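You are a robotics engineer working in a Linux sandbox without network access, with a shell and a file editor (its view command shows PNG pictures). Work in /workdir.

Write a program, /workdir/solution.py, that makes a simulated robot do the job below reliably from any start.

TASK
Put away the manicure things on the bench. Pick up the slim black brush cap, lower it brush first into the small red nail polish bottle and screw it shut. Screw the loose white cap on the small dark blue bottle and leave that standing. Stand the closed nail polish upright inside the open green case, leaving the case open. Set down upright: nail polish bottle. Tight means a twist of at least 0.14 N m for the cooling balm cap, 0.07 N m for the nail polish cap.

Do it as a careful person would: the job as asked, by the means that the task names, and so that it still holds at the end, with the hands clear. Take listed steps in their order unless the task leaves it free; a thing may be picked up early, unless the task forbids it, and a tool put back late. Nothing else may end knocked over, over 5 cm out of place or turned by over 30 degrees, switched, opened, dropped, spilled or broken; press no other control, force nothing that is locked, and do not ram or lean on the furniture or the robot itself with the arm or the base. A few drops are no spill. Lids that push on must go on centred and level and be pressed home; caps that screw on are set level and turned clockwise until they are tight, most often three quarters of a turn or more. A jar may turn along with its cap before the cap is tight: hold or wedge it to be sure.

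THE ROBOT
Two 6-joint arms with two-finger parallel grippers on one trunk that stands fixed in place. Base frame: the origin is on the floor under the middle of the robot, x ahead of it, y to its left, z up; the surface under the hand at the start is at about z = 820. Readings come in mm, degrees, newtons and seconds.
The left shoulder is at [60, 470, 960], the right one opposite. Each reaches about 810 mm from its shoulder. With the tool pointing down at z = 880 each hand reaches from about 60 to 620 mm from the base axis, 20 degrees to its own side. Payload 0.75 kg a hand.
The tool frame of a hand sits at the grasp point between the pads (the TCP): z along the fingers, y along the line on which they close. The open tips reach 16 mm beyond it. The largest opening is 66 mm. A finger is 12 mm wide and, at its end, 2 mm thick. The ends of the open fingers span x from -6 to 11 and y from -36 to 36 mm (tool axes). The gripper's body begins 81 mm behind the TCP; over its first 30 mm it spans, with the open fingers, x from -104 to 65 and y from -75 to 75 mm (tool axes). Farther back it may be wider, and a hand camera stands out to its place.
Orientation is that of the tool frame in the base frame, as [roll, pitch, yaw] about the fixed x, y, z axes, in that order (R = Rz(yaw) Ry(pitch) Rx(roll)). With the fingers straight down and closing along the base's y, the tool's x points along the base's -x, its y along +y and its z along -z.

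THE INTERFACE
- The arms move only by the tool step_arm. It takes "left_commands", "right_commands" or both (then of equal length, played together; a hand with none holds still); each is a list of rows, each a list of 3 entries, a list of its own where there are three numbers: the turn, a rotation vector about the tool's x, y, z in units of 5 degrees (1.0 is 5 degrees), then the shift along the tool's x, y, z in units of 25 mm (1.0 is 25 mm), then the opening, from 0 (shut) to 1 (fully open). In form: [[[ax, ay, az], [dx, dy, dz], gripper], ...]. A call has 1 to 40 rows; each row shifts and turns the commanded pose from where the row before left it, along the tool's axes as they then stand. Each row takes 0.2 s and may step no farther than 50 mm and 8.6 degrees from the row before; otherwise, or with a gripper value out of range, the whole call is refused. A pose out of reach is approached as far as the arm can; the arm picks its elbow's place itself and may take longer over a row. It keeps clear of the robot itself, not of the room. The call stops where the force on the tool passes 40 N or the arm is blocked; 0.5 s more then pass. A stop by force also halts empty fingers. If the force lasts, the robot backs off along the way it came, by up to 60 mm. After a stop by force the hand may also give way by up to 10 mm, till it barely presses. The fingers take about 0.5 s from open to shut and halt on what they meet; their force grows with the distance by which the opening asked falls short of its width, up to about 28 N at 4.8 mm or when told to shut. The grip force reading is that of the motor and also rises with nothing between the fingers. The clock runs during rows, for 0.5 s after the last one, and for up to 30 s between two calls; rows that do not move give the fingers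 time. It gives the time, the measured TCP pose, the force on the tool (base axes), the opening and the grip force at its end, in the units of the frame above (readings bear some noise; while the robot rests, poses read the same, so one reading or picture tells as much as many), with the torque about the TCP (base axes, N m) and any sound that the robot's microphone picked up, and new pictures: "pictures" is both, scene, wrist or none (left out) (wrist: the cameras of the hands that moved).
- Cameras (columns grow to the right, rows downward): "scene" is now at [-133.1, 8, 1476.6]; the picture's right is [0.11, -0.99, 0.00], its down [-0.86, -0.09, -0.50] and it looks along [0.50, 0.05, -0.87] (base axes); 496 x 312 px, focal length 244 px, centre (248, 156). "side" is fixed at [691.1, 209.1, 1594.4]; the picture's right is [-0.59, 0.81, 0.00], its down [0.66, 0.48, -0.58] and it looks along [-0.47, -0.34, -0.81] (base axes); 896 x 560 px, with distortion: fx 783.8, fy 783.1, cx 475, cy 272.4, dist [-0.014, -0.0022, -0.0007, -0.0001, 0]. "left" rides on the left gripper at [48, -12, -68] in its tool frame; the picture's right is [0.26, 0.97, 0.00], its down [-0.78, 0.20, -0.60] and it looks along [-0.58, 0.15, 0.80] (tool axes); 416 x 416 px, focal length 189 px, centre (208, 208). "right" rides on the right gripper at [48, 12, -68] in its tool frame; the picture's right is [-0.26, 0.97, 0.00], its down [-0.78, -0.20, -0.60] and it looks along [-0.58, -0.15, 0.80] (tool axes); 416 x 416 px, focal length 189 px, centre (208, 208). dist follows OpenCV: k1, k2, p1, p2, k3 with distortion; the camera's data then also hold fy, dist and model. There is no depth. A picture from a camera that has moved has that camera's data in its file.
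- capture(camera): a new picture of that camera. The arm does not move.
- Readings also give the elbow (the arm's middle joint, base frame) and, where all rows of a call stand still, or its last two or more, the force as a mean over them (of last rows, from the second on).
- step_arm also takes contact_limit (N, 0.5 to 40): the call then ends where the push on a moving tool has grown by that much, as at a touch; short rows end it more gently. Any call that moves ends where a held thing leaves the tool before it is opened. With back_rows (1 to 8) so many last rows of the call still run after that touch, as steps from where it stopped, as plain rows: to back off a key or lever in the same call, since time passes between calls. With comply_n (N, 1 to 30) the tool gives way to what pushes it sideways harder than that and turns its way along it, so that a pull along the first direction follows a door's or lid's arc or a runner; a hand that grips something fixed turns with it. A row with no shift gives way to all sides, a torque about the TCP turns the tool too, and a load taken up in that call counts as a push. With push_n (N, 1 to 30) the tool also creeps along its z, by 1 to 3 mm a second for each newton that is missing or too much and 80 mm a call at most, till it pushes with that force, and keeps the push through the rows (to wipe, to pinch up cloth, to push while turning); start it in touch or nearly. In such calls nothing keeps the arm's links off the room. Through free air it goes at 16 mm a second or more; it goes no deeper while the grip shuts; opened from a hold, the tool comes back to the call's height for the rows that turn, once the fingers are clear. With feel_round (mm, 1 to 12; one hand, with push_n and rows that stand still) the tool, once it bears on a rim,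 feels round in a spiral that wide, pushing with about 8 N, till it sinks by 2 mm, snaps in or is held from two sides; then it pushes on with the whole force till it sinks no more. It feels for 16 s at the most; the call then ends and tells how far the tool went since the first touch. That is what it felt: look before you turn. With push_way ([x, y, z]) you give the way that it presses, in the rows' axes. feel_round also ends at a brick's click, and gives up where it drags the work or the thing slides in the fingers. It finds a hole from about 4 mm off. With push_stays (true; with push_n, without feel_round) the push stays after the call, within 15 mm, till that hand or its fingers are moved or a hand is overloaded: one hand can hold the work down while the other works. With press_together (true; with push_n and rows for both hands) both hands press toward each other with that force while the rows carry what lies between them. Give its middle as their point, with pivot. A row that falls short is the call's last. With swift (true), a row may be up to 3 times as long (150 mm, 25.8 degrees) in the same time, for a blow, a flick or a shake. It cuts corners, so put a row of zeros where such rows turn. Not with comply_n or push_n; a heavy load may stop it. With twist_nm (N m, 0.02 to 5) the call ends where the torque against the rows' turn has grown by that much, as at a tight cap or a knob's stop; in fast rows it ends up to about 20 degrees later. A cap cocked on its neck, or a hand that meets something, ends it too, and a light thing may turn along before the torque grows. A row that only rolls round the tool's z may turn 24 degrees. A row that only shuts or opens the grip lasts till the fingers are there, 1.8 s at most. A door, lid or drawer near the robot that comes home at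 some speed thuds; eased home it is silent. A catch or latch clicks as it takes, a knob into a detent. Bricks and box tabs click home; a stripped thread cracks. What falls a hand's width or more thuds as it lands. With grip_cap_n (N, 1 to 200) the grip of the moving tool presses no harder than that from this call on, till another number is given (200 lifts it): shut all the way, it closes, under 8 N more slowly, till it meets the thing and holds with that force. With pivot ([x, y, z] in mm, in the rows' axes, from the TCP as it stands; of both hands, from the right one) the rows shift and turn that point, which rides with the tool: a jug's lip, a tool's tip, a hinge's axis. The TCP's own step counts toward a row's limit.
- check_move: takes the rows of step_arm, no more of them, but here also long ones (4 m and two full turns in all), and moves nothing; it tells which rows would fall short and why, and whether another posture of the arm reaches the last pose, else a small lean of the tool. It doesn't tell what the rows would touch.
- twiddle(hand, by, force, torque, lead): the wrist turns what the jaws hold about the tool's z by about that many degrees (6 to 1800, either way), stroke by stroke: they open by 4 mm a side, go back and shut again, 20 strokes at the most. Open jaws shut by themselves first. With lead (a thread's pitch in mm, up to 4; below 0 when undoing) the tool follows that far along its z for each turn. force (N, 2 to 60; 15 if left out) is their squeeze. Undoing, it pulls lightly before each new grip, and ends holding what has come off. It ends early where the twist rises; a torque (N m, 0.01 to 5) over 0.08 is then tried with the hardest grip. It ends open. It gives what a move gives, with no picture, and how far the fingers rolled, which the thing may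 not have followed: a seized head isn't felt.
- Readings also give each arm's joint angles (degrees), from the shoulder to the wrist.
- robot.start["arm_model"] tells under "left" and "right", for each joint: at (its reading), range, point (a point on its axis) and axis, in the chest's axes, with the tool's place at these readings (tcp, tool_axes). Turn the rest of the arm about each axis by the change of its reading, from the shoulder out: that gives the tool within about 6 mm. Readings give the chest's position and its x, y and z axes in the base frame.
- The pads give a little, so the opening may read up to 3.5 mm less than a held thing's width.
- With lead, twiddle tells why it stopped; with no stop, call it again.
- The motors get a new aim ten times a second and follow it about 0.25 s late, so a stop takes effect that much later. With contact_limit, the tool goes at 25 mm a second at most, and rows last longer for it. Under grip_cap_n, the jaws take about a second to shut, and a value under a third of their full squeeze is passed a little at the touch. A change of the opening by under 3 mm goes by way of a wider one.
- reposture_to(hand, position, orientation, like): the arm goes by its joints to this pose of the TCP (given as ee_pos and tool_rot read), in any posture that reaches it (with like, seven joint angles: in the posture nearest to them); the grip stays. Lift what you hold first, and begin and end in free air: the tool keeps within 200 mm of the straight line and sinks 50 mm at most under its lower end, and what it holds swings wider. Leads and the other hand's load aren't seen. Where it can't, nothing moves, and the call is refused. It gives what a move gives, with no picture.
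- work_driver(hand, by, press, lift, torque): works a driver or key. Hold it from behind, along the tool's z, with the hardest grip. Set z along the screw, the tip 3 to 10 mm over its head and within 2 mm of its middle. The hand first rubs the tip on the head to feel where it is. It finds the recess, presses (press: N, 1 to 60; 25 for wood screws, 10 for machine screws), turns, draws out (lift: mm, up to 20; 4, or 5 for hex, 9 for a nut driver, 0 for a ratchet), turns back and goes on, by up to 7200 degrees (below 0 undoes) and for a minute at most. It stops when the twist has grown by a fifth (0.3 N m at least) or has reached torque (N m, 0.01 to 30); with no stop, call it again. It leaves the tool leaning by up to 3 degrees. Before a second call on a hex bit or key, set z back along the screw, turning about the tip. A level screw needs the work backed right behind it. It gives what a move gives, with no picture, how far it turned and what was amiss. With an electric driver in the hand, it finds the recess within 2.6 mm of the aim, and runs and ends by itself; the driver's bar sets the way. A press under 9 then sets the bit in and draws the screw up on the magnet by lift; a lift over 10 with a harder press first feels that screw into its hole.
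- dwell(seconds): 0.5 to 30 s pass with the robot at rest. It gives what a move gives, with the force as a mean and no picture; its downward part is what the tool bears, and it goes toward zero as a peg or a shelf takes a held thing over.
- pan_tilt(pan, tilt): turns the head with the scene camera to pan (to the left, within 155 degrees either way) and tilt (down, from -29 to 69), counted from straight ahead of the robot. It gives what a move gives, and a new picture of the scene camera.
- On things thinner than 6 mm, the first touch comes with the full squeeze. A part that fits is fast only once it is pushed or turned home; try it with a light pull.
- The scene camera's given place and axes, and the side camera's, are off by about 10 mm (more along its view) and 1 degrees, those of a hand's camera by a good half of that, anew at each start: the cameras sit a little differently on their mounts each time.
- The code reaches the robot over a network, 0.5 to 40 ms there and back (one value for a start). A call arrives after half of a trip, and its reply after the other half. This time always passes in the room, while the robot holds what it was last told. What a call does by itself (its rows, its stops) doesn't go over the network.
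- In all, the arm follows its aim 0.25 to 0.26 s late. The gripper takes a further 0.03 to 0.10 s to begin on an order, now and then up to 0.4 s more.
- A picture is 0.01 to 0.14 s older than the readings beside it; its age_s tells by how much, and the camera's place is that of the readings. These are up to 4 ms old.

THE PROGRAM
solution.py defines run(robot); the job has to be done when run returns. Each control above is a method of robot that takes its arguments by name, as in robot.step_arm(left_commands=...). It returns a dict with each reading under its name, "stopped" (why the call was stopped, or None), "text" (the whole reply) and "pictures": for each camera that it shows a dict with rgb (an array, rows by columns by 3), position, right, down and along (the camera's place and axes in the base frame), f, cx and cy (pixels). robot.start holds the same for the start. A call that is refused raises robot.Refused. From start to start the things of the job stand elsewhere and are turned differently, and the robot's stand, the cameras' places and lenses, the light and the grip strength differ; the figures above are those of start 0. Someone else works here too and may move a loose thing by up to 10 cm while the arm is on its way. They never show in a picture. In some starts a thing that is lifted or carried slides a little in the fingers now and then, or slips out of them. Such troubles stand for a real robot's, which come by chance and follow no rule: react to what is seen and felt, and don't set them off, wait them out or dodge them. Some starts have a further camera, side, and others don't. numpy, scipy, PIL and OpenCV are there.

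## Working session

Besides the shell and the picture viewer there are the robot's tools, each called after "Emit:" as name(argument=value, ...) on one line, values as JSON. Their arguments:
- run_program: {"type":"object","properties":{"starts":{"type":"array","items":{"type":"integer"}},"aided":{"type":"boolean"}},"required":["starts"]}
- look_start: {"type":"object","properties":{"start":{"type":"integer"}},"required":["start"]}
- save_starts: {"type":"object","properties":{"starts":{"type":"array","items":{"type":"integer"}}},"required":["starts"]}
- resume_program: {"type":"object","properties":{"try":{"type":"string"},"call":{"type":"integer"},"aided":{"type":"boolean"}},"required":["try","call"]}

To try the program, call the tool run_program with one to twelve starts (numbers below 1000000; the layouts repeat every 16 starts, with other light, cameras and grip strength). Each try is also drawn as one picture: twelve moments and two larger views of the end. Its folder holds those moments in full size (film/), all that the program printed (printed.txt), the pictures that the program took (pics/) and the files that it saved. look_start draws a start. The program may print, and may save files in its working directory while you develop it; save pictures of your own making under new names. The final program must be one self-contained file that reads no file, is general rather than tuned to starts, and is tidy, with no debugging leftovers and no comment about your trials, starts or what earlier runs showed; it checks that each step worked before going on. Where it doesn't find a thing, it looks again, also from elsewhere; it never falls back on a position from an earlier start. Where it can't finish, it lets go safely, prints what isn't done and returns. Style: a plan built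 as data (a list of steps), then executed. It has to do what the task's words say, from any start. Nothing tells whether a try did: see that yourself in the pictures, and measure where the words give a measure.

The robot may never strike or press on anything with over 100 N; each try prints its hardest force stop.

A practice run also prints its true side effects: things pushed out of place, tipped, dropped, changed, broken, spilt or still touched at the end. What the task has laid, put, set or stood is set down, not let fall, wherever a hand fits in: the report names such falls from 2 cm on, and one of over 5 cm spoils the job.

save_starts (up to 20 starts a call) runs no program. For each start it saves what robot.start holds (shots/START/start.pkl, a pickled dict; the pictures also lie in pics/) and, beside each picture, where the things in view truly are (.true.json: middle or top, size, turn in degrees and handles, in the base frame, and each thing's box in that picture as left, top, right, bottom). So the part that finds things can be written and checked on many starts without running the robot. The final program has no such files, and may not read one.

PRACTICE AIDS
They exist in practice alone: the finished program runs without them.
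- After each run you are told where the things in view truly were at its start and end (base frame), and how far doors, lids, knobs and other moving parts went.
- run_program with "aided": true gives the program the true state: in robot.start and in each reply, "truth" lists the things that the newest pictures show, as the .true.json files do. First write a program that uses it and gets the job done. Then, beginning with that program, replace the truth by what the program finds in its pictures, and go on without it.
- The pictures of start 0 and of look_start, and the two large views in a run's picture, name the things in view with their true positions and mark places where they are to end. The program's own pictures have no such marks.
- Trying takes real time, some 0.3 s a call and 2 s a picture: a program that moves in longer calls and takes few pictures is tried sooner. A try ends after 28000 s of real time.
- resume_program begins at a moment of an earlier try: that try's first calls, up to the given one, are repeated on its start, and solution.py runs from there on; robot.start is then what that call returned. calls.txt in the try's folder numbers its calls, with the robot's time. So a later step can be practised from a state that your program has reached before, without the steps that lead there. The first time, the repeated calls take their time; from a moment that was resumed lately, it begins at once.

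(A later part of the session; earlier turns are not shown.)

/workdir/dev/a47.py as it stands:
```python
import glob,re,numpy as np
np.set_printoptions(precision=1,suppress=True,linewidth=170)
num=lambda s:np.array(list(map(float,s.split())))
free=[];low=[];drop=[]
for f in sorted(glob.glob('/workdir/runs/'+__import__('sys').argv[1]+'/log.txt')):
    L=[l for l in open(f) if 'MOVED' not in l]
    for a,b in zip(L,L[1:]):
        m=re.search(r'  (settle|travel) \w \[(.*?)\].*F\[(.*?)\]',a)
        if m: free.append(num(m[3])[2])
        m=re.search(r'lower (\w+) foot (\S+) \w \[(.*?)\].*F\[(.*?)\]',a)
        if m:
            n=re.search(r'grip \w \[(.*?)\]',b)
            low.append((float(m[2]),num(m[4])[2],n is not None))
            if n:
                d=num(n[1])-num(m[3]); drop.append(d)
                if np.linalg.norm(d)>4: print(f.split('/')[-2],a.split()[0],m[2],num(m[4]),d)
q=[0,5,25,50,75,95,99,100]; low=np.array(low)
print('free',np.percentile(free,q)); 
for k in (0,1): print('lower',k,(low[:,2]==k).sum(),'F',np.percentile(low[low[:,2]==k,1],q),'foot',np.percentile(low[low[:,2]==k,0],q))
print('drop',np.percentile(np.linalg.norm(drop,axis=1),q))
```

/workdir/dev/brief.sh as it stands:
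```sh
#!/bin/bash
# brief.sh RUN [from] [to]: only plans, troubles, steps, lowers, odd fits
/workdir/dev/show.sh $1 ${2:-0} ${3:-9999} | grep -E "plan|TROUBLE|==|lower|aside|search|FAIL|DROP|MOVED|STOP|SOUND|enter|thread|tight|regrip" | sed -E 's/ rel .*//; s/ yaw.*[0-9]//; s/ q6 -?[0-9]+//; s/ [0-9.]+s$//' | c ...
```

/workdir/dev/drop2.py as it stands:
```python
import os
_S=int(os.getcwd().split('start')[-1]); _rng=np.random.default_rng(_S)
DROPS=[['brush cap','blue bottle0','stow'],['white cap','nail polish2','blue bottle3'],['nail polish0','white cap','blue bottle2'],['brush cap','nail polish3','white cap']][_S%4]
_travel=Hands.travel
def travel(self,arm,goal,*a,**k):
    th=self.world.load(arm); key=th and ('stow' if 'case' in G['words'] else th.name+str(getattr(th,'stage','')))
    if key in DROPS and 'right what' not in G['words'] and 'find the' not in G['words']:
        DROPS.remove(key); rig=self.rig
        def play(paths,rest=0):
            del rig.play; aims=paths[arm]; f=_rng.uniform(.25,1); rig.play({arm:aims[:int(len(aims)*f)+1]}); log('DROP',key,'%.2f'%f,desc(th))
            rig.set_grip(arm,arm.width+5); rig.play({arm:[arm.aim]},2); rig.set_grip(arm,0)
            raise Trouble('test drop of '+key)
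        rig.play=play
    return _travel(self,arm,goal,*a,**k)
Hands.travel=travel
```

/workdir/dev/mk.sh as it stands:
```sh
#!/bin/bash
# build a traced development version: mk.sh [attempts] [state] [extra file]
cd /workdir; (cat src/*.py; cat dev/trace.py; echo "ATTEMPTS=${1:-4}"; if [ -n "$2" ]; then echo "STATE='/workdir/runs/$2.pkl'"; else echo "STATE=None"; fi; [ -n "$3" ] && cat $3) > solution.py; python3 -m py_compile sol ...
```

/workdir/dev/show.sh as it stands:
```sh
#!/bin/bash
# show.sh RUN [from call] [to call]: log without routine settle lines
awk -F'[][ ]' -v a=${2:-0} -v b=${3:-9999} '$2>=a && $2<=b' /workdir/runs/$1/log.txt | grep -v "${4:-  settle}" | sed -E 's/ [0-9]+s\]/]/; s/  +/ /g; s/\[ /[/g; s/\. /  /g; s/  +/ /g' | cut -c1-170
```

Emit:
resume_program(try="033_start63", call=211, aided=true)

```text
start 63: the program ran to its end; ended at 663 s after 276 calls; force stops 0; side effects: none; picture: runs/038_start63/film.png
truly, at the start (base frame, mm): nail polish bottle middle [353.0, -252.0, 837.0], turned 101.0 degrees; cooling balm bottle middle [445.0, -87.0, 854.0], turned 49.0 degrees; travel soap case top [268.0, 111.0, 823.0], turned 10.0 degrees; travel soap case lid middle [259.0, 162.0, 887.0], turned to 120.0 degrees (shut 0.0, open 140.0); travel soap case middle [268.0, 111.0, 838.0], turned 10.0 degrees; cooling balm cap middle [340.0, -50.0, 829.0], turned -90.0 degrees; nail polish cap middle [400.0, -250.0, 850.0], turned -90.0 degrees; hand soap pump middle [554.0, 200.0, 975.0], slid to -0.0 (shut 0.0, open 12.0); lipstick cap middle [540.0, -320.0, 871.0], turned -90.0 degrees; hand soap bottle middle [565.0, 200.0, 886.0], turned -90.0 degrees; makeup sponge middle [555.0, -250.0, 834.0]; lipstick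 middle [540.0, -320.0, 853.0], turned -90.0 degrees; wax pot middle [590.0, -122.0, 864.0], turned -110.0 degrees; mouthwash cap middle [555.0, 320.0, 982.0], turned -90.0 degrees; gel nail tip middle [640.0, 67.0, 849.0], turned -90.0 degrees; gel nail tip middle [640.0, 86.0, 849.0], turned -90.0 degrees
truly, at the end (base frame, mm): nail polish bottle middle [263.0, 108.0, 841.0], turned 46.0 degrees; cooling balm bottle middle [447.0, -83.0, 854.0], turned -154.0 degrees; travel soap case top [263.0, 112.0, 823.0], turned 7.0 degrees; travel soap case lid middle [256.0, 163.0, 887.0], turned to 120.1 degrees (shut 0.0, open 140.0); mouthwash cap middle [555.0, 320.0, 982.0], turned -90.0 degrees; lipstick cap middle [540.0, -320.0, 871.0], turned -90.0 degrees; mouthwash bottle middle [555.0, 320.0, 904.0], turned -90.0 degrees; lipstick middle [540.0, -320.0, 853.0], turned -90.0 degrees; nail polish cap middle [263.0, 108.0, 862.0], turned -156.0 degrees; towel tongs middle [522.0, -505.0, 828.0], turned -90.0 degrees; toothbrush middle [525.0, 484.0, 827.0], turned -86.0 degrees; hand soap pump middle [553.0, 202.0, 975.0], slid to -0.0 (shut 0.0, open 12.0); travel soap case middle [263.0, 112.0, 838.0], turned 7.0 degrees; makeup sponge middle [555.0, -250.0, 834.0]; sprung arm of the tongs middle [548.0, -520.0, 828.0], turned to 12.0 degrees (shut 0.0, open 12.0); cooling balm cap middle [447.0, -83.0, 882.0], turned -55.0 degrees
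truly, parts that move: travel soap case lid turns from 0 (shut) to 140 (open) degrees: 120 at the start, 120 to 120.1 on the way, 120.1 at the end; hand soap pump slides from 0 (shut) to 12 (open) mm: -0 at the start, -0 to -0 on the way, -0 at the end; sprung arm of the tongs turns from 0 (shut) to 12 (open) degrees: 12 at the start, 12 to 12 on the way, 12 at the end; toothbrush key slides from 0 (shut) to 3 (open) mm: -0 at the start, -0 to -0 on the way, -0 at the end; right bench drawer slides from 0 (shut) to 400 (open) mm: 0 at the start, 0 to 0 on the way, 0 at the end; middle bench drawer slides from 0 (shut) to 400 (open) mm: 0 at the start, 0 to 0 on the way, 0 at the end; wax warmer dial turns from 0 (shut) to 180 (open) degrees: 0 at the start, 0 to 0 on the way, 0 at the end
The job is done.
```

```bash
cd /workdir; dev/brief.sh 038_start63 | grep -v "==" | head -30; grep -h "pair" runs/038_start63/log.txt | cut -c1-80; grep -h "green case" runs/033_start63/log.txt | cut -c1-110 | head -5; dev/mk.sh 14 "" dev/drop2.py
```

```text
[211] plan nail polish right lean114 h12 18.0
[214] search False 1 nail polish [343.6 65.8 13.1] tilt90.0 | err[0.2 0.1 0.1] tilt92
[225] MOVED travel soap case lid [259.0, 162.0, 887.0] [256.0, 164.0, 887.0]
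[251] lower False foot 7.4 l [361.7 21.7 58.9] F[8 -11 4.] w13.8
[254] plan blue bottle right lean0 h21 18.0
[278] lower True foot -0.0 r [424.3 -70.3 27.3] F[-8 -9 3.] w30.3
[281] search False 1 blue bottle [425.6 -70.4 0 ] tilt0.0 | err[0.4 -1.6 -0.1] tilt0
[281] plan white cap right lean0 h11 18.0
[311] enter False b [0 0 0.] at [-0.6 0.3 -5.1] r [429.2 -68.9 89.3] F[-16 -18 -4.] w21.7
[340] enter False b [0 0 0.] at [-0.7 1.2 -6 ] r [429.3 -69.5 89.5] F[-17 -17 -4.] w21.6
[360] enter False b [1.1 0 0 ] at [0.1 0.6 -8.1] r [430.1 -68.4 91.3] F[-18 -18 -4.] w21.6
[375] enter True b [-1.1 0 0 ] at [-0.9 -0.3 3.3] r [429 -67.2 79.8] F[2 4 6.] w21.6
[378] lower True foot 0.9 r [430.3 -66.3 72.5] F[10 11 17.] w21.6
[383] plan blue bottle right lean0 h67 18.0
[406] thread True [0.22, 0.53]
[433] tight True r [361.8 -88.5 109.7] F[5 2 -4.] w21.8 26 7 14 11 33 15 44 30 35 22 35 49 44 61 [-116.0, -5.0]
[444] lower True foot 1.9 r [442.1 -88.5 71.8] F[-7 -8 3.] w21.8
[447] plan nail polish left lean0 h53 18.0
[466] lower True foot 0.4 l [263.9 106 62.1] F[-2 6 3.] w13.7
[301 440s]   pair w [ -1.8  -1.7 -34.3] [-2.2 -0.1]
[306 444s]   pair w [ 0.6  0.5 -1.3] [1.7 1. ]
[313 450s]   pair w [ 0.8  1.  -5.9] [0.4 1.4]
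[326 460s]   pair w [ 0.6  0.7 -0.5] [0.9 0.5]
[335 467s]   pair w [ 0.4  0.5 -1.6] [0.9 0.5]
[342 474s]   pair w [ 0.3  1.7 -6.4] [0.7 2.7]
[348 478s]   pair w [ 2.9  0.3 -2.6] [2.6 1.5]
[355 483s]   pair w [ 1.7  0.4 -1.3] [1.7 1. ]
[362 489s]   pair w [ 0.9  1.3 -7.9] [1.2 1.9]
[366 491s]   pair w [-0.1  1.2 -1.4] [0.4 1.4]
[370 494s]   pair w [ 0.1 -0.3 -3.4] [0. 0.]
[373 494s]   pair w [-0.2 -0.1 -3.1] [0. 0.]
[24 25s]  search True 16 green case [268.  108.8   0. ] tilt0.0 | err[ 0.  -2.2  1.3] tilt0 yaw10.0
[248 356s]  search True 10 green case [268.5 108.    0. ] tilt0.0 | err[2.4 0.8 0. ] tilt0 yaw10.0
[283 403s]  search True 10 green case [268.  108.7   0. ] tilt0.0 | err[1.8 1.5 0. ] tilt0 yaw10.0
```

Emit:
run_program(starts=[64,65,66,67], aided=true)

```text
start 64: the program ran to its end; ended at 593 s after 409 calls; force stops 0; side effects: none; picture: runs/039_start64/film.png
truly, at the start (base frame, mm): nail polish bottle middle [462.0, -185.0, 837.0], turned -163.0 degrees; cooling balm bottle middle [430.0, -12.0, 854.0], turned -52.0 degrees; travel soap case top [339.0, 160.0, 823.0], turned 179.0 degrees; travel soap case lid middle [338.0, 108.0, 887.0], turned to 120.0 degrees (shut 0.0, open 140.0); nail polish cap middle [400.0, -200.0, 850.0], turned -90.0 degrees; cooling balm cap middle [340.0, 0.0, 829.0], turned -90.0 degrees; travel soap case middle [339.0, 160.0, 838.0], turned 179.0 degrees; lipstick cap middle [540.0, -270.0, 871.0], turned -90.0 degrees; makeup sponge middle [555.0, -200.0, 834.0]; lipstick middle [540.0, -270.0, 853.0], turned -90.0 degrees; hand soap pump middle [554.0, 250.0, 975.0], slid to -0.0 (shut 0.0, open 12.0); wax pot middle [590.0, -72.0, 864.0], turned -110.0 degrees; hand soap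 bottle middle [565.0, 250.0, 886.0], turned -90.0 degrees; face cream lid middle [680.0, -220.0, 866.0], turned -90.0 degrees; mouthwash cap middle [555.0, 370.0, 982.0], turned -90.0 degrees; face cream jar middle [680.0, -220.0, 844.0], turned -90.0 degrees
truly, at the end (base frame, mm): nail polish bottle middle [339.0, 163.0, 841.0], turned 19.0 degrees; cooling balm bottle middle [429.0, -12.0, 854.0], turned 29.0 degrees; travel soap case top [339.0, 160.0, 823.0], turned 179.0 degrees; nail polish cap middle [339.0, 163.0, 862.0], turned 49.0 degrees; mouthwash cap middle [555.0, 370.0, 982.0], turned -90.0 degrees; travel soap case middle [339.0, 160.0, 838.0], turned 179.0 degrees; mouthwash bottle middle [555.0, 370.0, 904.0], turned -90.0 degrees; hand soap pump middle [554.0, 250.0, 975.0], slid to -0.0 (shut 0.0, open 12.0); towel tongs middle [522.0, -455.0, 828.0], turned -90.0 degrees; travel soap case lid middle [338.0, 108.0, 887.0], turned to 120.1 degrees (shut 0.0, open 140.0); lipstick cap middle [540.0, -270.0, 871.0], turned -90.0 degrees; lipstick middle [540.0, -270.0, 853.0], turned -90.0 degrees; sprung arm of the tongs middle [548.0, -470.0, 828.0], turned to 12.0 degrees (shut 0.0, open 12.0); hand soap bottle middle [565.0, 250.0, 886.0], turned -90.0 degrees; toothbrush middle [525.0, 534.0, 827.0], turned -86.0 degrees; makeup sponge middle [555.0, -200.0, 834.0]
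truly, parts that move: travel soap case lid turns from 0 (shut) to 140 (open) degrees: 120 at the start, 120 to 120.1 on the way, 120.1 at the end; hand soap pump slides from 0 (shut) to 12 (open) mm: -0 at the start, -0 to -0 on the way, -0 at the end; sprung arm of the tongs turns from 0 (shut) to 12 (open) degrees: 12 at the start, 12 to 12 on the way, 12 at the end; toothbrush key slides from 0 (shut) to 3 (open) mm: -0 at the start, -0 to -0 on the way, -0 at the end; wax warmer dial turns from 0 (shut) to 180 (open) degrees: 0 at the start, 0 to 0 on the way, 0 at the end; middle bench drawer slides from 0 (shut) to 400 (open) mm: 0 at the start, 0 to 0 on the way, 0 at the end; right bench drawer slides from 0 (shut) to 400 (open) mm: 0 at the start, 0 to 0 on the way, 0 at the end
Could not make room for the nail polish: the nail polish is not as it was.
Could not lower the brush cap into the nail polish: test drop of brush cap.
Could not make room for the blue bottle: test drop of blue bottle0.
Could not stand the nail polish in the case: test drop of stow.
Could not find the things: the nail polish is nowhere to be seen.
The job is done.

start 65: the program ran to its end; ended at 389 s after 289 calls; force stops 0; side effects: blue vial/cap tipped; picture: runs/039_start65/film.png
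truly, at the start (base frame, mm): nail polish bottle middle [363.0, -170.0, 837.0], turned -97.0 degrees; cooling balm bottle middle [465.0, 43.0, 854.0], turned 151.0 degrees; travel soap case top [366.0, 170.0, 823.0], turned 77.0 degrees; travel soap case lid middle [315.0, 181.0, 887.0], turned to 120.0 degrees (shut 0.0, open 140.0); travel soap case middle [366.0, 170.0, 838.0], turned 77.0 degrees; nail polish cap middle [450.0, -200.0, 850.0], turned -90.0 degrees; cooling balm cap middle [390.0, 0.0, 829.0], turned -90.0 degrees; hand soap pump middle [604.0, 250.0, 975.0], slid to -0.0 (shut 0.0, open 12.0); lipstick cap middle [590.0, -270.0, 871.0], turned -90.0 degrees; hand soap bottle middle [615.0, 250.0, 886.0], turned -90.0 degrees; makeup sponge middle [605.0, -200.0, 834.0]; lipstick middle [590.0, -270.0, 853.0], turned -90.0 degrees; wax pot middle [640.0, -72.0, 864.0], turned -110.0 degrees; mouthwash bottle middle [605.0, 370.0, 904.0], turned -90.0 degrees; middle bench drawer middle [510.0, 149.0, 669.0], slid to 0.0 (shut 0.0, open 400.0); nail tip stand middle [690.0, 155.0, 833.0], turned -90.0 degrees
truly, at the end (base frame, mm): nail polish bottle middle [461.0, 130.0, 837.0], turned 168.0 degrees; cooling balm bottle middle [432.0, 59.0, 854.0], turned 136.0 degrees; travel soap case top [366.0, 170.0, 823.0], turned 77.0 degrees; travel soap case lid middle [315.0, 181.0, 887.0], turned to 120.0 degrees (shut 0.0, open 140.0); travel soap case middle [366.0, 170.0, 838.0], turned 77.0 degrees; cooling balm cap middle [479.0, -525.0, 832.0], turned 97.0 degrees; mouthwash cap middle [605.0, 370.0, 982.0], turned -90.0 degrees; nail polish cap middle [461.0, 130.0, 858.0], turned 175.0 degrees; mouthwash bottle middle [605.0, 370.0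, 904.0], turned -90.0 degrees; hand soap pump middle [604.0, 250.0, 975.0], slid to -0.0 (shut 0.0, open 12.0); towel tongs middle [572.0, -455.0, 828.0], turned -90.0 degrees; lipstick cap middle [590.0, -270.0, 871.0], turned -90.0 degrees; lipstick middle [590.0, -270.0, 853.0], turned -90.0 degrees; sprung arm of the tongs middle [599.0, -470.0, 828.0], turned to 12.0 degrees (shut 0.0, open 12.0); toothbrush middle [575.0, 534.0, 827.0], turned -86.0 degrees; hand soap bottle middle [615.0, 250.0, 886.0], turned -90.0 degrees
truly, parts that move: travel soap case lid turns from 0 (shut) to 140 (open) degrees: 120 at the start, 120 to 120 on the way, 120 at the end; hand soap pump slides from 0 (shut) to 12 (open) mm: -0 at the start, -0 to -0 on the way, -0 at the end; middle bench drawer slides from 0 (shut) to 400 (open) mm: 0 at the start, 0 to 0 on the way, 0 at the end; sprung arm of the tongs turns from 0 (shut) to 12 (open) degrees: 12 at the start, 12 to 12 on the way, 12 at the end; toothbrush key slides from 0 (shut) to 3 (open) mm: -0 at the start, -0 to -0 on the way, -0 at the end; right bench drawer slides from 0 (shut) to 400 (open) mm: 0 at the start, 0 to 0 on the way, 0 at the end; wax warmer dial turns from 0 (shut) to 180 (open) degrees: 0 at the start, 0 to 0 on the way, 0 at the end
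Could not tighten the brush cap: test drop of nail polish2.
Could not put the white cap on the blue bottle: test drop of white cap.
Could not right what has fallen: no hand can get at the white cap.
Could not right what has fallen: no hand can get at the white cap.
Could not right what has fallen: no hand can get at the white cap.
Could not right what has fallen: no hand can get at the white cap.
Could not right what has fallen: no hand can get at the white cap.
Could not right what has fallen: no hand can get at the white cap.
Not done: put the white cap on the blue bottle; screw the white cap on; tighten the white cap; leave the blue bottle standing in its place; stand the nail polish in the case; see that the blue bottle still stands.

start 66: the program ran to its end; ended at 305 s after 219 calls; force stops 0; side effects: blue vial/cap tipped; picture: runs/039_start66/film.png
truly, at the start (base frame, mm): nail polish bottle middle [434.0, -89.0, 837.0], turned 98.0 degrees; cooling balm bottle middle [484.0, -51.0, 854.0], turned -102.0 degrees; travel soap case top [477.0, 217.0, 823.0], turned -65.0 degrees; cooling balm cap middle [390.0, 0.0, 829.0], turned -90.0 degrees; nail polish cap middle [450.0, -200.0, 850.0], turned -90.0 degrees; travel soap case middle [477.0, 217.0, 838.0], turned -65.0 degrees; travel soap case lid middle [524.0, 239.0, 887.0], turned to 120.0 degrees (shut 0.0, open 140.0); hand soap pump middle [604.0, 250.0, 975.0], slid to -0.0 (shut 0.0, open 12.0); hand soap bottle middle [615.0, 250.0, 886.0], turned -90.0 degrees; lipstick cap middle [590.0, -270.0, 871.0], turned -90.0 degrees; mouthwash cap middle [605.0, 370.0, 982.0], turned -90.0 degrees; lipstick middle [590.0, -270.0, 853.0], turned -90.0 degrees; makeup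 sponge middle [605.0, -200.0, 834.0]; mouthwash bottle middle [605.0, 370.0, 904.0], turned -90.0 degrees; wax pot middle [640.0, -72.0, 864.0], turned -110.0 degrees; middle bench drawer middle [510.0, 149.0, 669.0], slid to 0.0 (shut 0.0, open 400.0)
truly, at the end (base frame, mm): nail polish bottle middle [314.0, 9.0, 837.0], turned 90.0 degrees; cooling balm bottle middle [445.0, -90.0, 854.0], turned -102.0 degrees; travel soap case top [477.0, 217.0, 823.0], turned -65.0 degrees; travel soap case lid middle [524.0, 239.0, 887.0], turned to 120.0 degrees (shut 0.0, open 140.0); travel soap case middle [477.0, 217.0, 838.0], turned -65.0 degrees; mouthwash cap middle [605.0, 370.0, 982.0], turned -90.0 degrees; mouthwash bottle middle [605.0, 370.0, 904.0], turned -90.0 degrees; hand soap pump middle [604.0, 250.0, 975.0], slid to -0.0 (shut 0.0, open 12.0); towel tongs middle [572.0, -455.0, 828.0], turned -90.0 degrees; lipstick cap middle [590.0, -270.0, 871.0], turned -90.0 degrees; lipstick middle [590.0, -270.0, 853.0], turned -90.0 degrees; sprung arm of the tongs middle [599.0, -470.0, 828.0], turned to 12.0 degrees (shut 0.0, open 12.0); toothbrush middle [575.0, 534.0, 827.0], turned -86.0 degrees; hand soap bottle middle [615.0, 250.0, 886.0], turned -90.0 degrees; nail polish cap middle [314.0, 9.0, 858.0], turned -99.0 degrees; makeup sponge middle [605.0, -200.0, 834.0]
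truly, parts that move: travel soap case lid turns from 0 (shut) to 140 (open) degrees: 120 at the start, 120 to 120 on the way, 120 at the end; hand soap pump slides from 0 (shut) to 12 (open) mm: -0 at the start, -0 to -0 on the way, -0 at the end; middle bench drawer slides from 0 (shut) to 400 (open) mm: 0 at the start, 0 to 0 on the way, 0 at the end; sprung arm of the tongs turns from 0 (shut) to 12 (open) degrees: 12 at the start, 12 to 12 on the way, 12 at the end; toothbrush key slides from 0 (shut) to 3 (open) mm: -0 at the start, -0 to -0 on the way, -0 at the end; right bench drawer slides from 0 (shut) to 400 (open) mm: 0 at the start, 0 to 0 on the way, 0 at the end
Could not put the white cap on the blue bottle: test drop of white cap.
Could not right what has fallen: no hand can get at the white cap.
Could not right what has fallen: no hand can get at the white cap.
Could not right what has fallen: no hand can get at the white cap.
Could not right what has fallen: no hand can get at the white cap.
Could not right what has fallen: no hand can get at the white cap.
Could not right what has fallen: no hand can get at the white cap.
Not done: put the white cap on the blue bottle; screw the white cap on; tighten the white cap; leave the blue bottle standing in its place; stand the nail polish in the case; see that the blue bottle still stands.

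start 67: the program ran to its end; ended at 625 s after 419 calls; force stops 0; side effects: none; picture: runs/039_start67/film.png
truly, at the start (base frame, mm): nail polish bottle middle [456.0, 37.0, 837.0], turned 172.0 degrees; cooling balm bottle middle [394.0, -43.0, 854.0], turned 140.0 degrees; travel soap case top [362.0, 250.0, 823.0], turned -97.0 degrees; travel soap case lid middle [414.0, 244.0, 887.0], turned to 120.0 degrees (shut 0.0, open 140.0); nail polish cap middle [400.0, -200.0, 850.0], turned -90.0 degrees; travel soap case middle [362.0, 250.0, 838.0], turned -97.0 degrees; cooling balm cap middle [340.0, 0.0, 829.0], turned -90.0 degrees; hand soap pump middle [554.0, 250.0, 975.0], slid to -0.0 (shut 0.0, open 12.0); lipstick cap middle [540.0, -270.0, 871.0], turned -90.0 degrees; hand soap bottle middle [565.0, 250.0, 886.0], turned -90.0 degrees; makeup sponge middle [555.0, -200.0, 834.0]; lipstick middle [540.0, -270.0, 853.0], turned -90.0 degrees; mouthwash cap middle [555.0, 370.0, 982.0], turned -90.0 degrees; wax pot middle [590.0, -72.0, 864.0], turned -110.0 degrees; mouthwash bottle middle [555.0, 370.0, 904.0], turned -90.0 degrees; gel nail tip middle [640.0, 136.0, 849.0], turned -90.0 degrees
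truly, at the end (base frame, mm): nail polish bottle middle [360.0, 252.0, 841.0], turned 122.0 degrees; cooling balm bottle middle [396.0, -38.0, 854.0], turned -118.0 degrees; travel soap case top [362.0, 250.0, 823.0], turned -97.0 degrees; nail polish cap middle [360.0, 252.0, 862.0], turned 78.0 degrees; travel soap case lid middle [414.0, 244.0, 887.0], turned to 120.1 degrees (shut 0.0, open 140.0); travel soap case middle [362.0, 250.0, 838.0], turned -97.0 degrees; mouthwash cap middle [555.0, 370.0, 982.0], turned -90.0 degrees; mouthwash bottle middle [555.0, 370.0, 904.0], turned -90.0 degrees; hand soap pump middle [554.0, 250.0, 975.0], slid to -0.0 (shut 0.0, open 12.0); towel tongs middle [522.0, -455.0, 828.0], turned -90.0 degrees; lipstick cap middle [540.0, -270.0, 871.0], turned -90.0 degrees; lipstick middle [540.0, -270.0, 853.0], turned -90.0 degrees; sprung arm of the tongs middle [549.0, -470.0, 828.0], turned to 12.0 degrees (shut 0.0, open 12.0); hand soap bottle middle [565.0, 250.0, 886.0], turned -90.0 degrees; toothbrush middle [525.0, 534.0, 827.0], turned -86.0 degrees; makeup sponge middle [555.0, -200.0, 834.0]
truly, parts that move: travel soap case lid turns from 0 (shut) to 140 (open) degrees: 120 at the start, 120 to 120.1 on the way, 120.1 at the end; hand soap pump slides from 0 (shut) to 12 (open) mm: -0 at the start, -0 to -0 on the way, -0 at the end; sprung arm of the tongs turns from 0 (shut) to 12 (open) degrees: 12 at the start, 12 to 12 on the way, 12 at the end; toothbrush key slides from 0 (shut) to 3 (open) mm: -0 at the start, -0 to -0 on the way, -0 at the end; middle bench drawer slides from 0 (shut) to 400 (open) mm: 0 at the start, 0 to 0 on the way, 0 at the end; right bench drawer slides from 0 (shut) to 400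 (open) mm: 0 at the start, 0 to 0 on the way, 0 at the end; wax warmer dial turns from 0 (shut) to 180 (open) degrees: 0 at the start, 0 to 0 on the way, 0 at the end
Could not lower the brush cap into the nail polish: test drop of brush cap.
Could not set the nail polish down: test drop of nail polish3.
Could not put the white cap on the blue bottle: test drop of white cap.
The job is done.
```

```bash
cd /workdir; for s in 65 66; do dev/show.sh 039_start$s | grep -A9 "DROP white" | cut -c1-140; done; dev/sum.sh '039*' | cut -c1-150; grep -h MOVED runs/039*/log.txt | head -5; cd dev; python3 a47.py '03[89]*'
```

```text
[233] DROP white cap 0.64 white cap [410.9 48.4 136 ] tilt0.1 inhand[1.2 -0 -0.8] a0.6 w21.7 | err[0.4 0.7 2.7] tilt0 yaw-20.0
[234] grip l [411.9 50.2 153.7] q6 136 F[15 -19 3.] w26.8
[236] grip l [411.7 50.3 154.3] q6 136 F[9 -12 1.] w0.0
[236] travel l [411.7 50.3 154.3] q6 136 F[9 -12 1.] w0.0 off [-15 -9.6 47.3] 0.2s
[236] TROUBLE put the white cap on the blue bottle : test drop of white cap
[236] == (from 214) put the white cap on the blue bottle rel 353 218
[238] travel l [289 380.6 201.1] q6 3 F[10 -5 6.] w0.0 off [-1 0.6 1.1] 0.1s
[253] search True 10 nail polish [455.7 129.5 0 ] tilt0.0 | err[0.1 -0.2 0.8] tilt0 yaw168.0
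[253] search True 10 blue bottle [426.5 59.3 0 ] tilt0.0 | err[-0.1 0.6 -0.1] tilt0 yaw136.0
[253] search True 10 white cap [641.2 209.3 11.5] tilt90.0 | err[168.5 743.3 -0.5] tilt90 yaw97.0
[146] DROP white cap 0.94 white cap [445.9 -87.3 85.1] tilt0.8 inhand[0.6 0 -0.3] a0.1 w22.0 | err[0 -0.6 -1.2] tilt0 yaw76.0
[147] grip r [446 -88 103.3] q6 -170 F[12 13 -3.] w26.9
[149] grip r [445.8 -88.2 103.8] q6 -170 F[13 14 -1.] w0.0
[149] travel r [445.8 -88.2 103.8] q6 -170 F[13 14 -1.] w0.0 off [0.1 1.1 -3.7] 0.2s
[149] TROUBLE put the white cap on the blue bottle : test drop of white cap
[149] == (from 135) put the white cap on the blue bottle rel 189 53
[151] travel r [290 -379 202.7] q6 -5 F[12 6 3.] w0.0 off [-0 1 2.7] 0.1s
[166] search True 10 nail polish [316 9.1 0 ] tilt0.0 | err[1 -0.2 0.8] tilt0 yaw90.0
[166] search True 10 blue bottle [445.9 -89.8 0 ] tilt0.0 | err[-0.1 -0 -0.1] tilt0 yaw-102.0
[166] search False 10 white cap [446.1 -88 86.1] tilt0.7 | err[-1.8 -32.2 85.8] tilt180 yaw-155.0
039_start64 turn 166+13 turn 247+24 | T n9 T21 T n15 T48 | enter T lower TTTTTTTT regrip 1 minfit 0.00 [27] the nail polish is not as it was [61] test
039_start65 turn 165+15 | T n17 T21 | enter T lower TTTT regrip 0 minfit 0.70 [81] test drop of nail polish2 [236] test drop of white cap [253] no han
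039_start66 turn 167+13 | T n10 T24 | enter T lower TTT regrip 1 minfit 0.69 [149] test drop of white cap [183] no hand can get at the white cap [183]
039_start67 turn 169+157 turn 248+22 | T n9 T23 T n17 T40 | enter TT lower TTTTTTF regrip 0 minfit 0.55 [65] test drop of brush cap [197] test drop of
free [-10.  -7.  -1.   3.   5.   6.   7.   7.]
lower 0 6 F [-1.  -0.8  1.2  5.   8.8 15.2 16.7 17. ] foot [-0.4 -0.4 -0.2  0.1  0.8  1.7  1.9  2. ]
lower 1 21 F [-2. -1.  0.  3.  6.  9. 13. 14.] foot [-1.3 -1.2 -0.2  0.4  1.1  5.4  7.   7.4]
drop [0.2 0.2 0.5 0.7 1.1 1.9 2.8 3. ]
```

View /workdir/runs/039_start66/film.png

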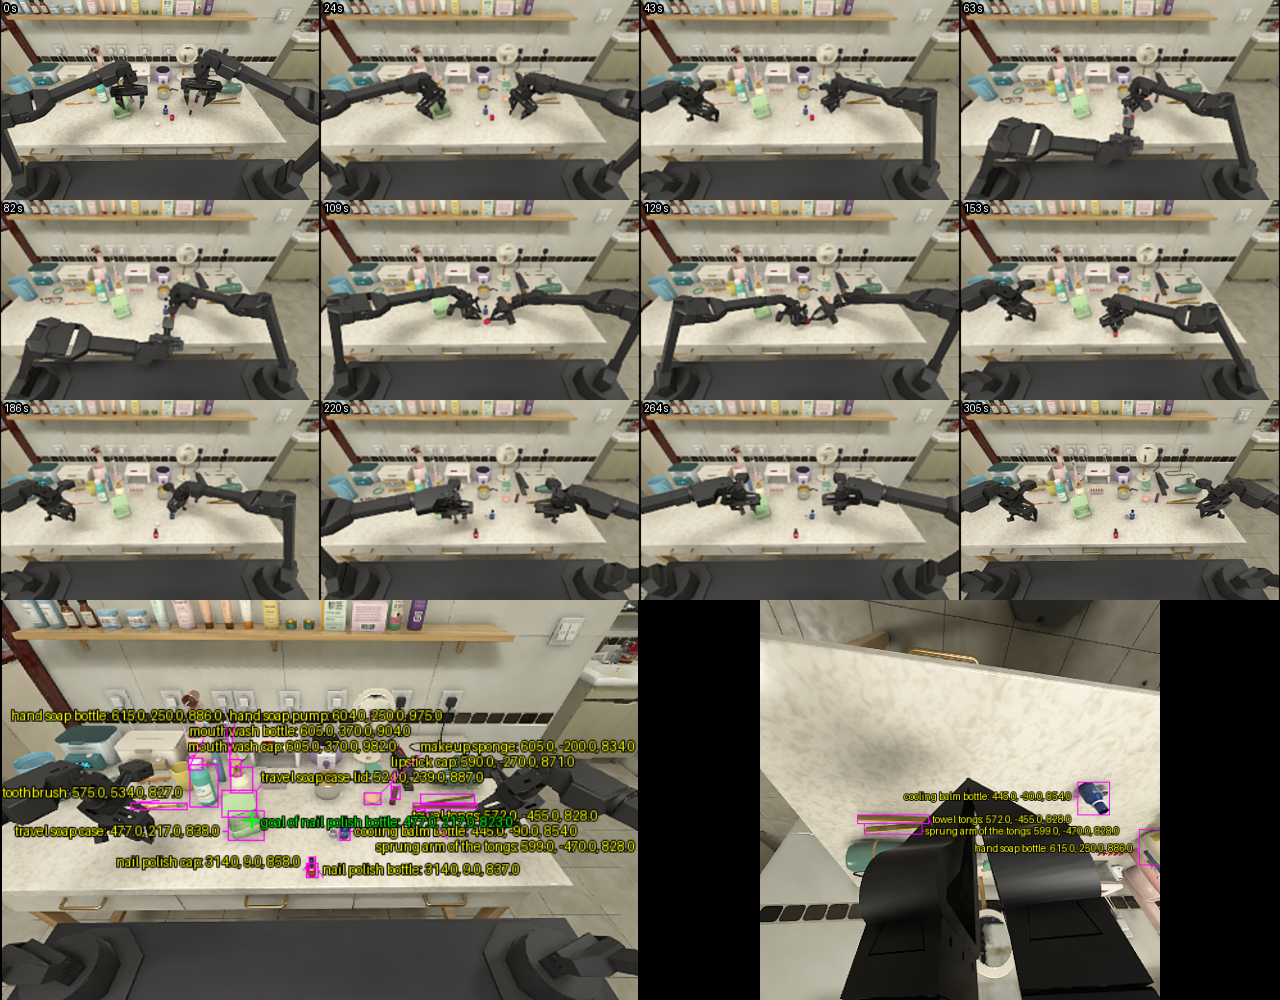

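```bash
cd /workdir
dev/mk.sh 20
```

```text
(no output)
```

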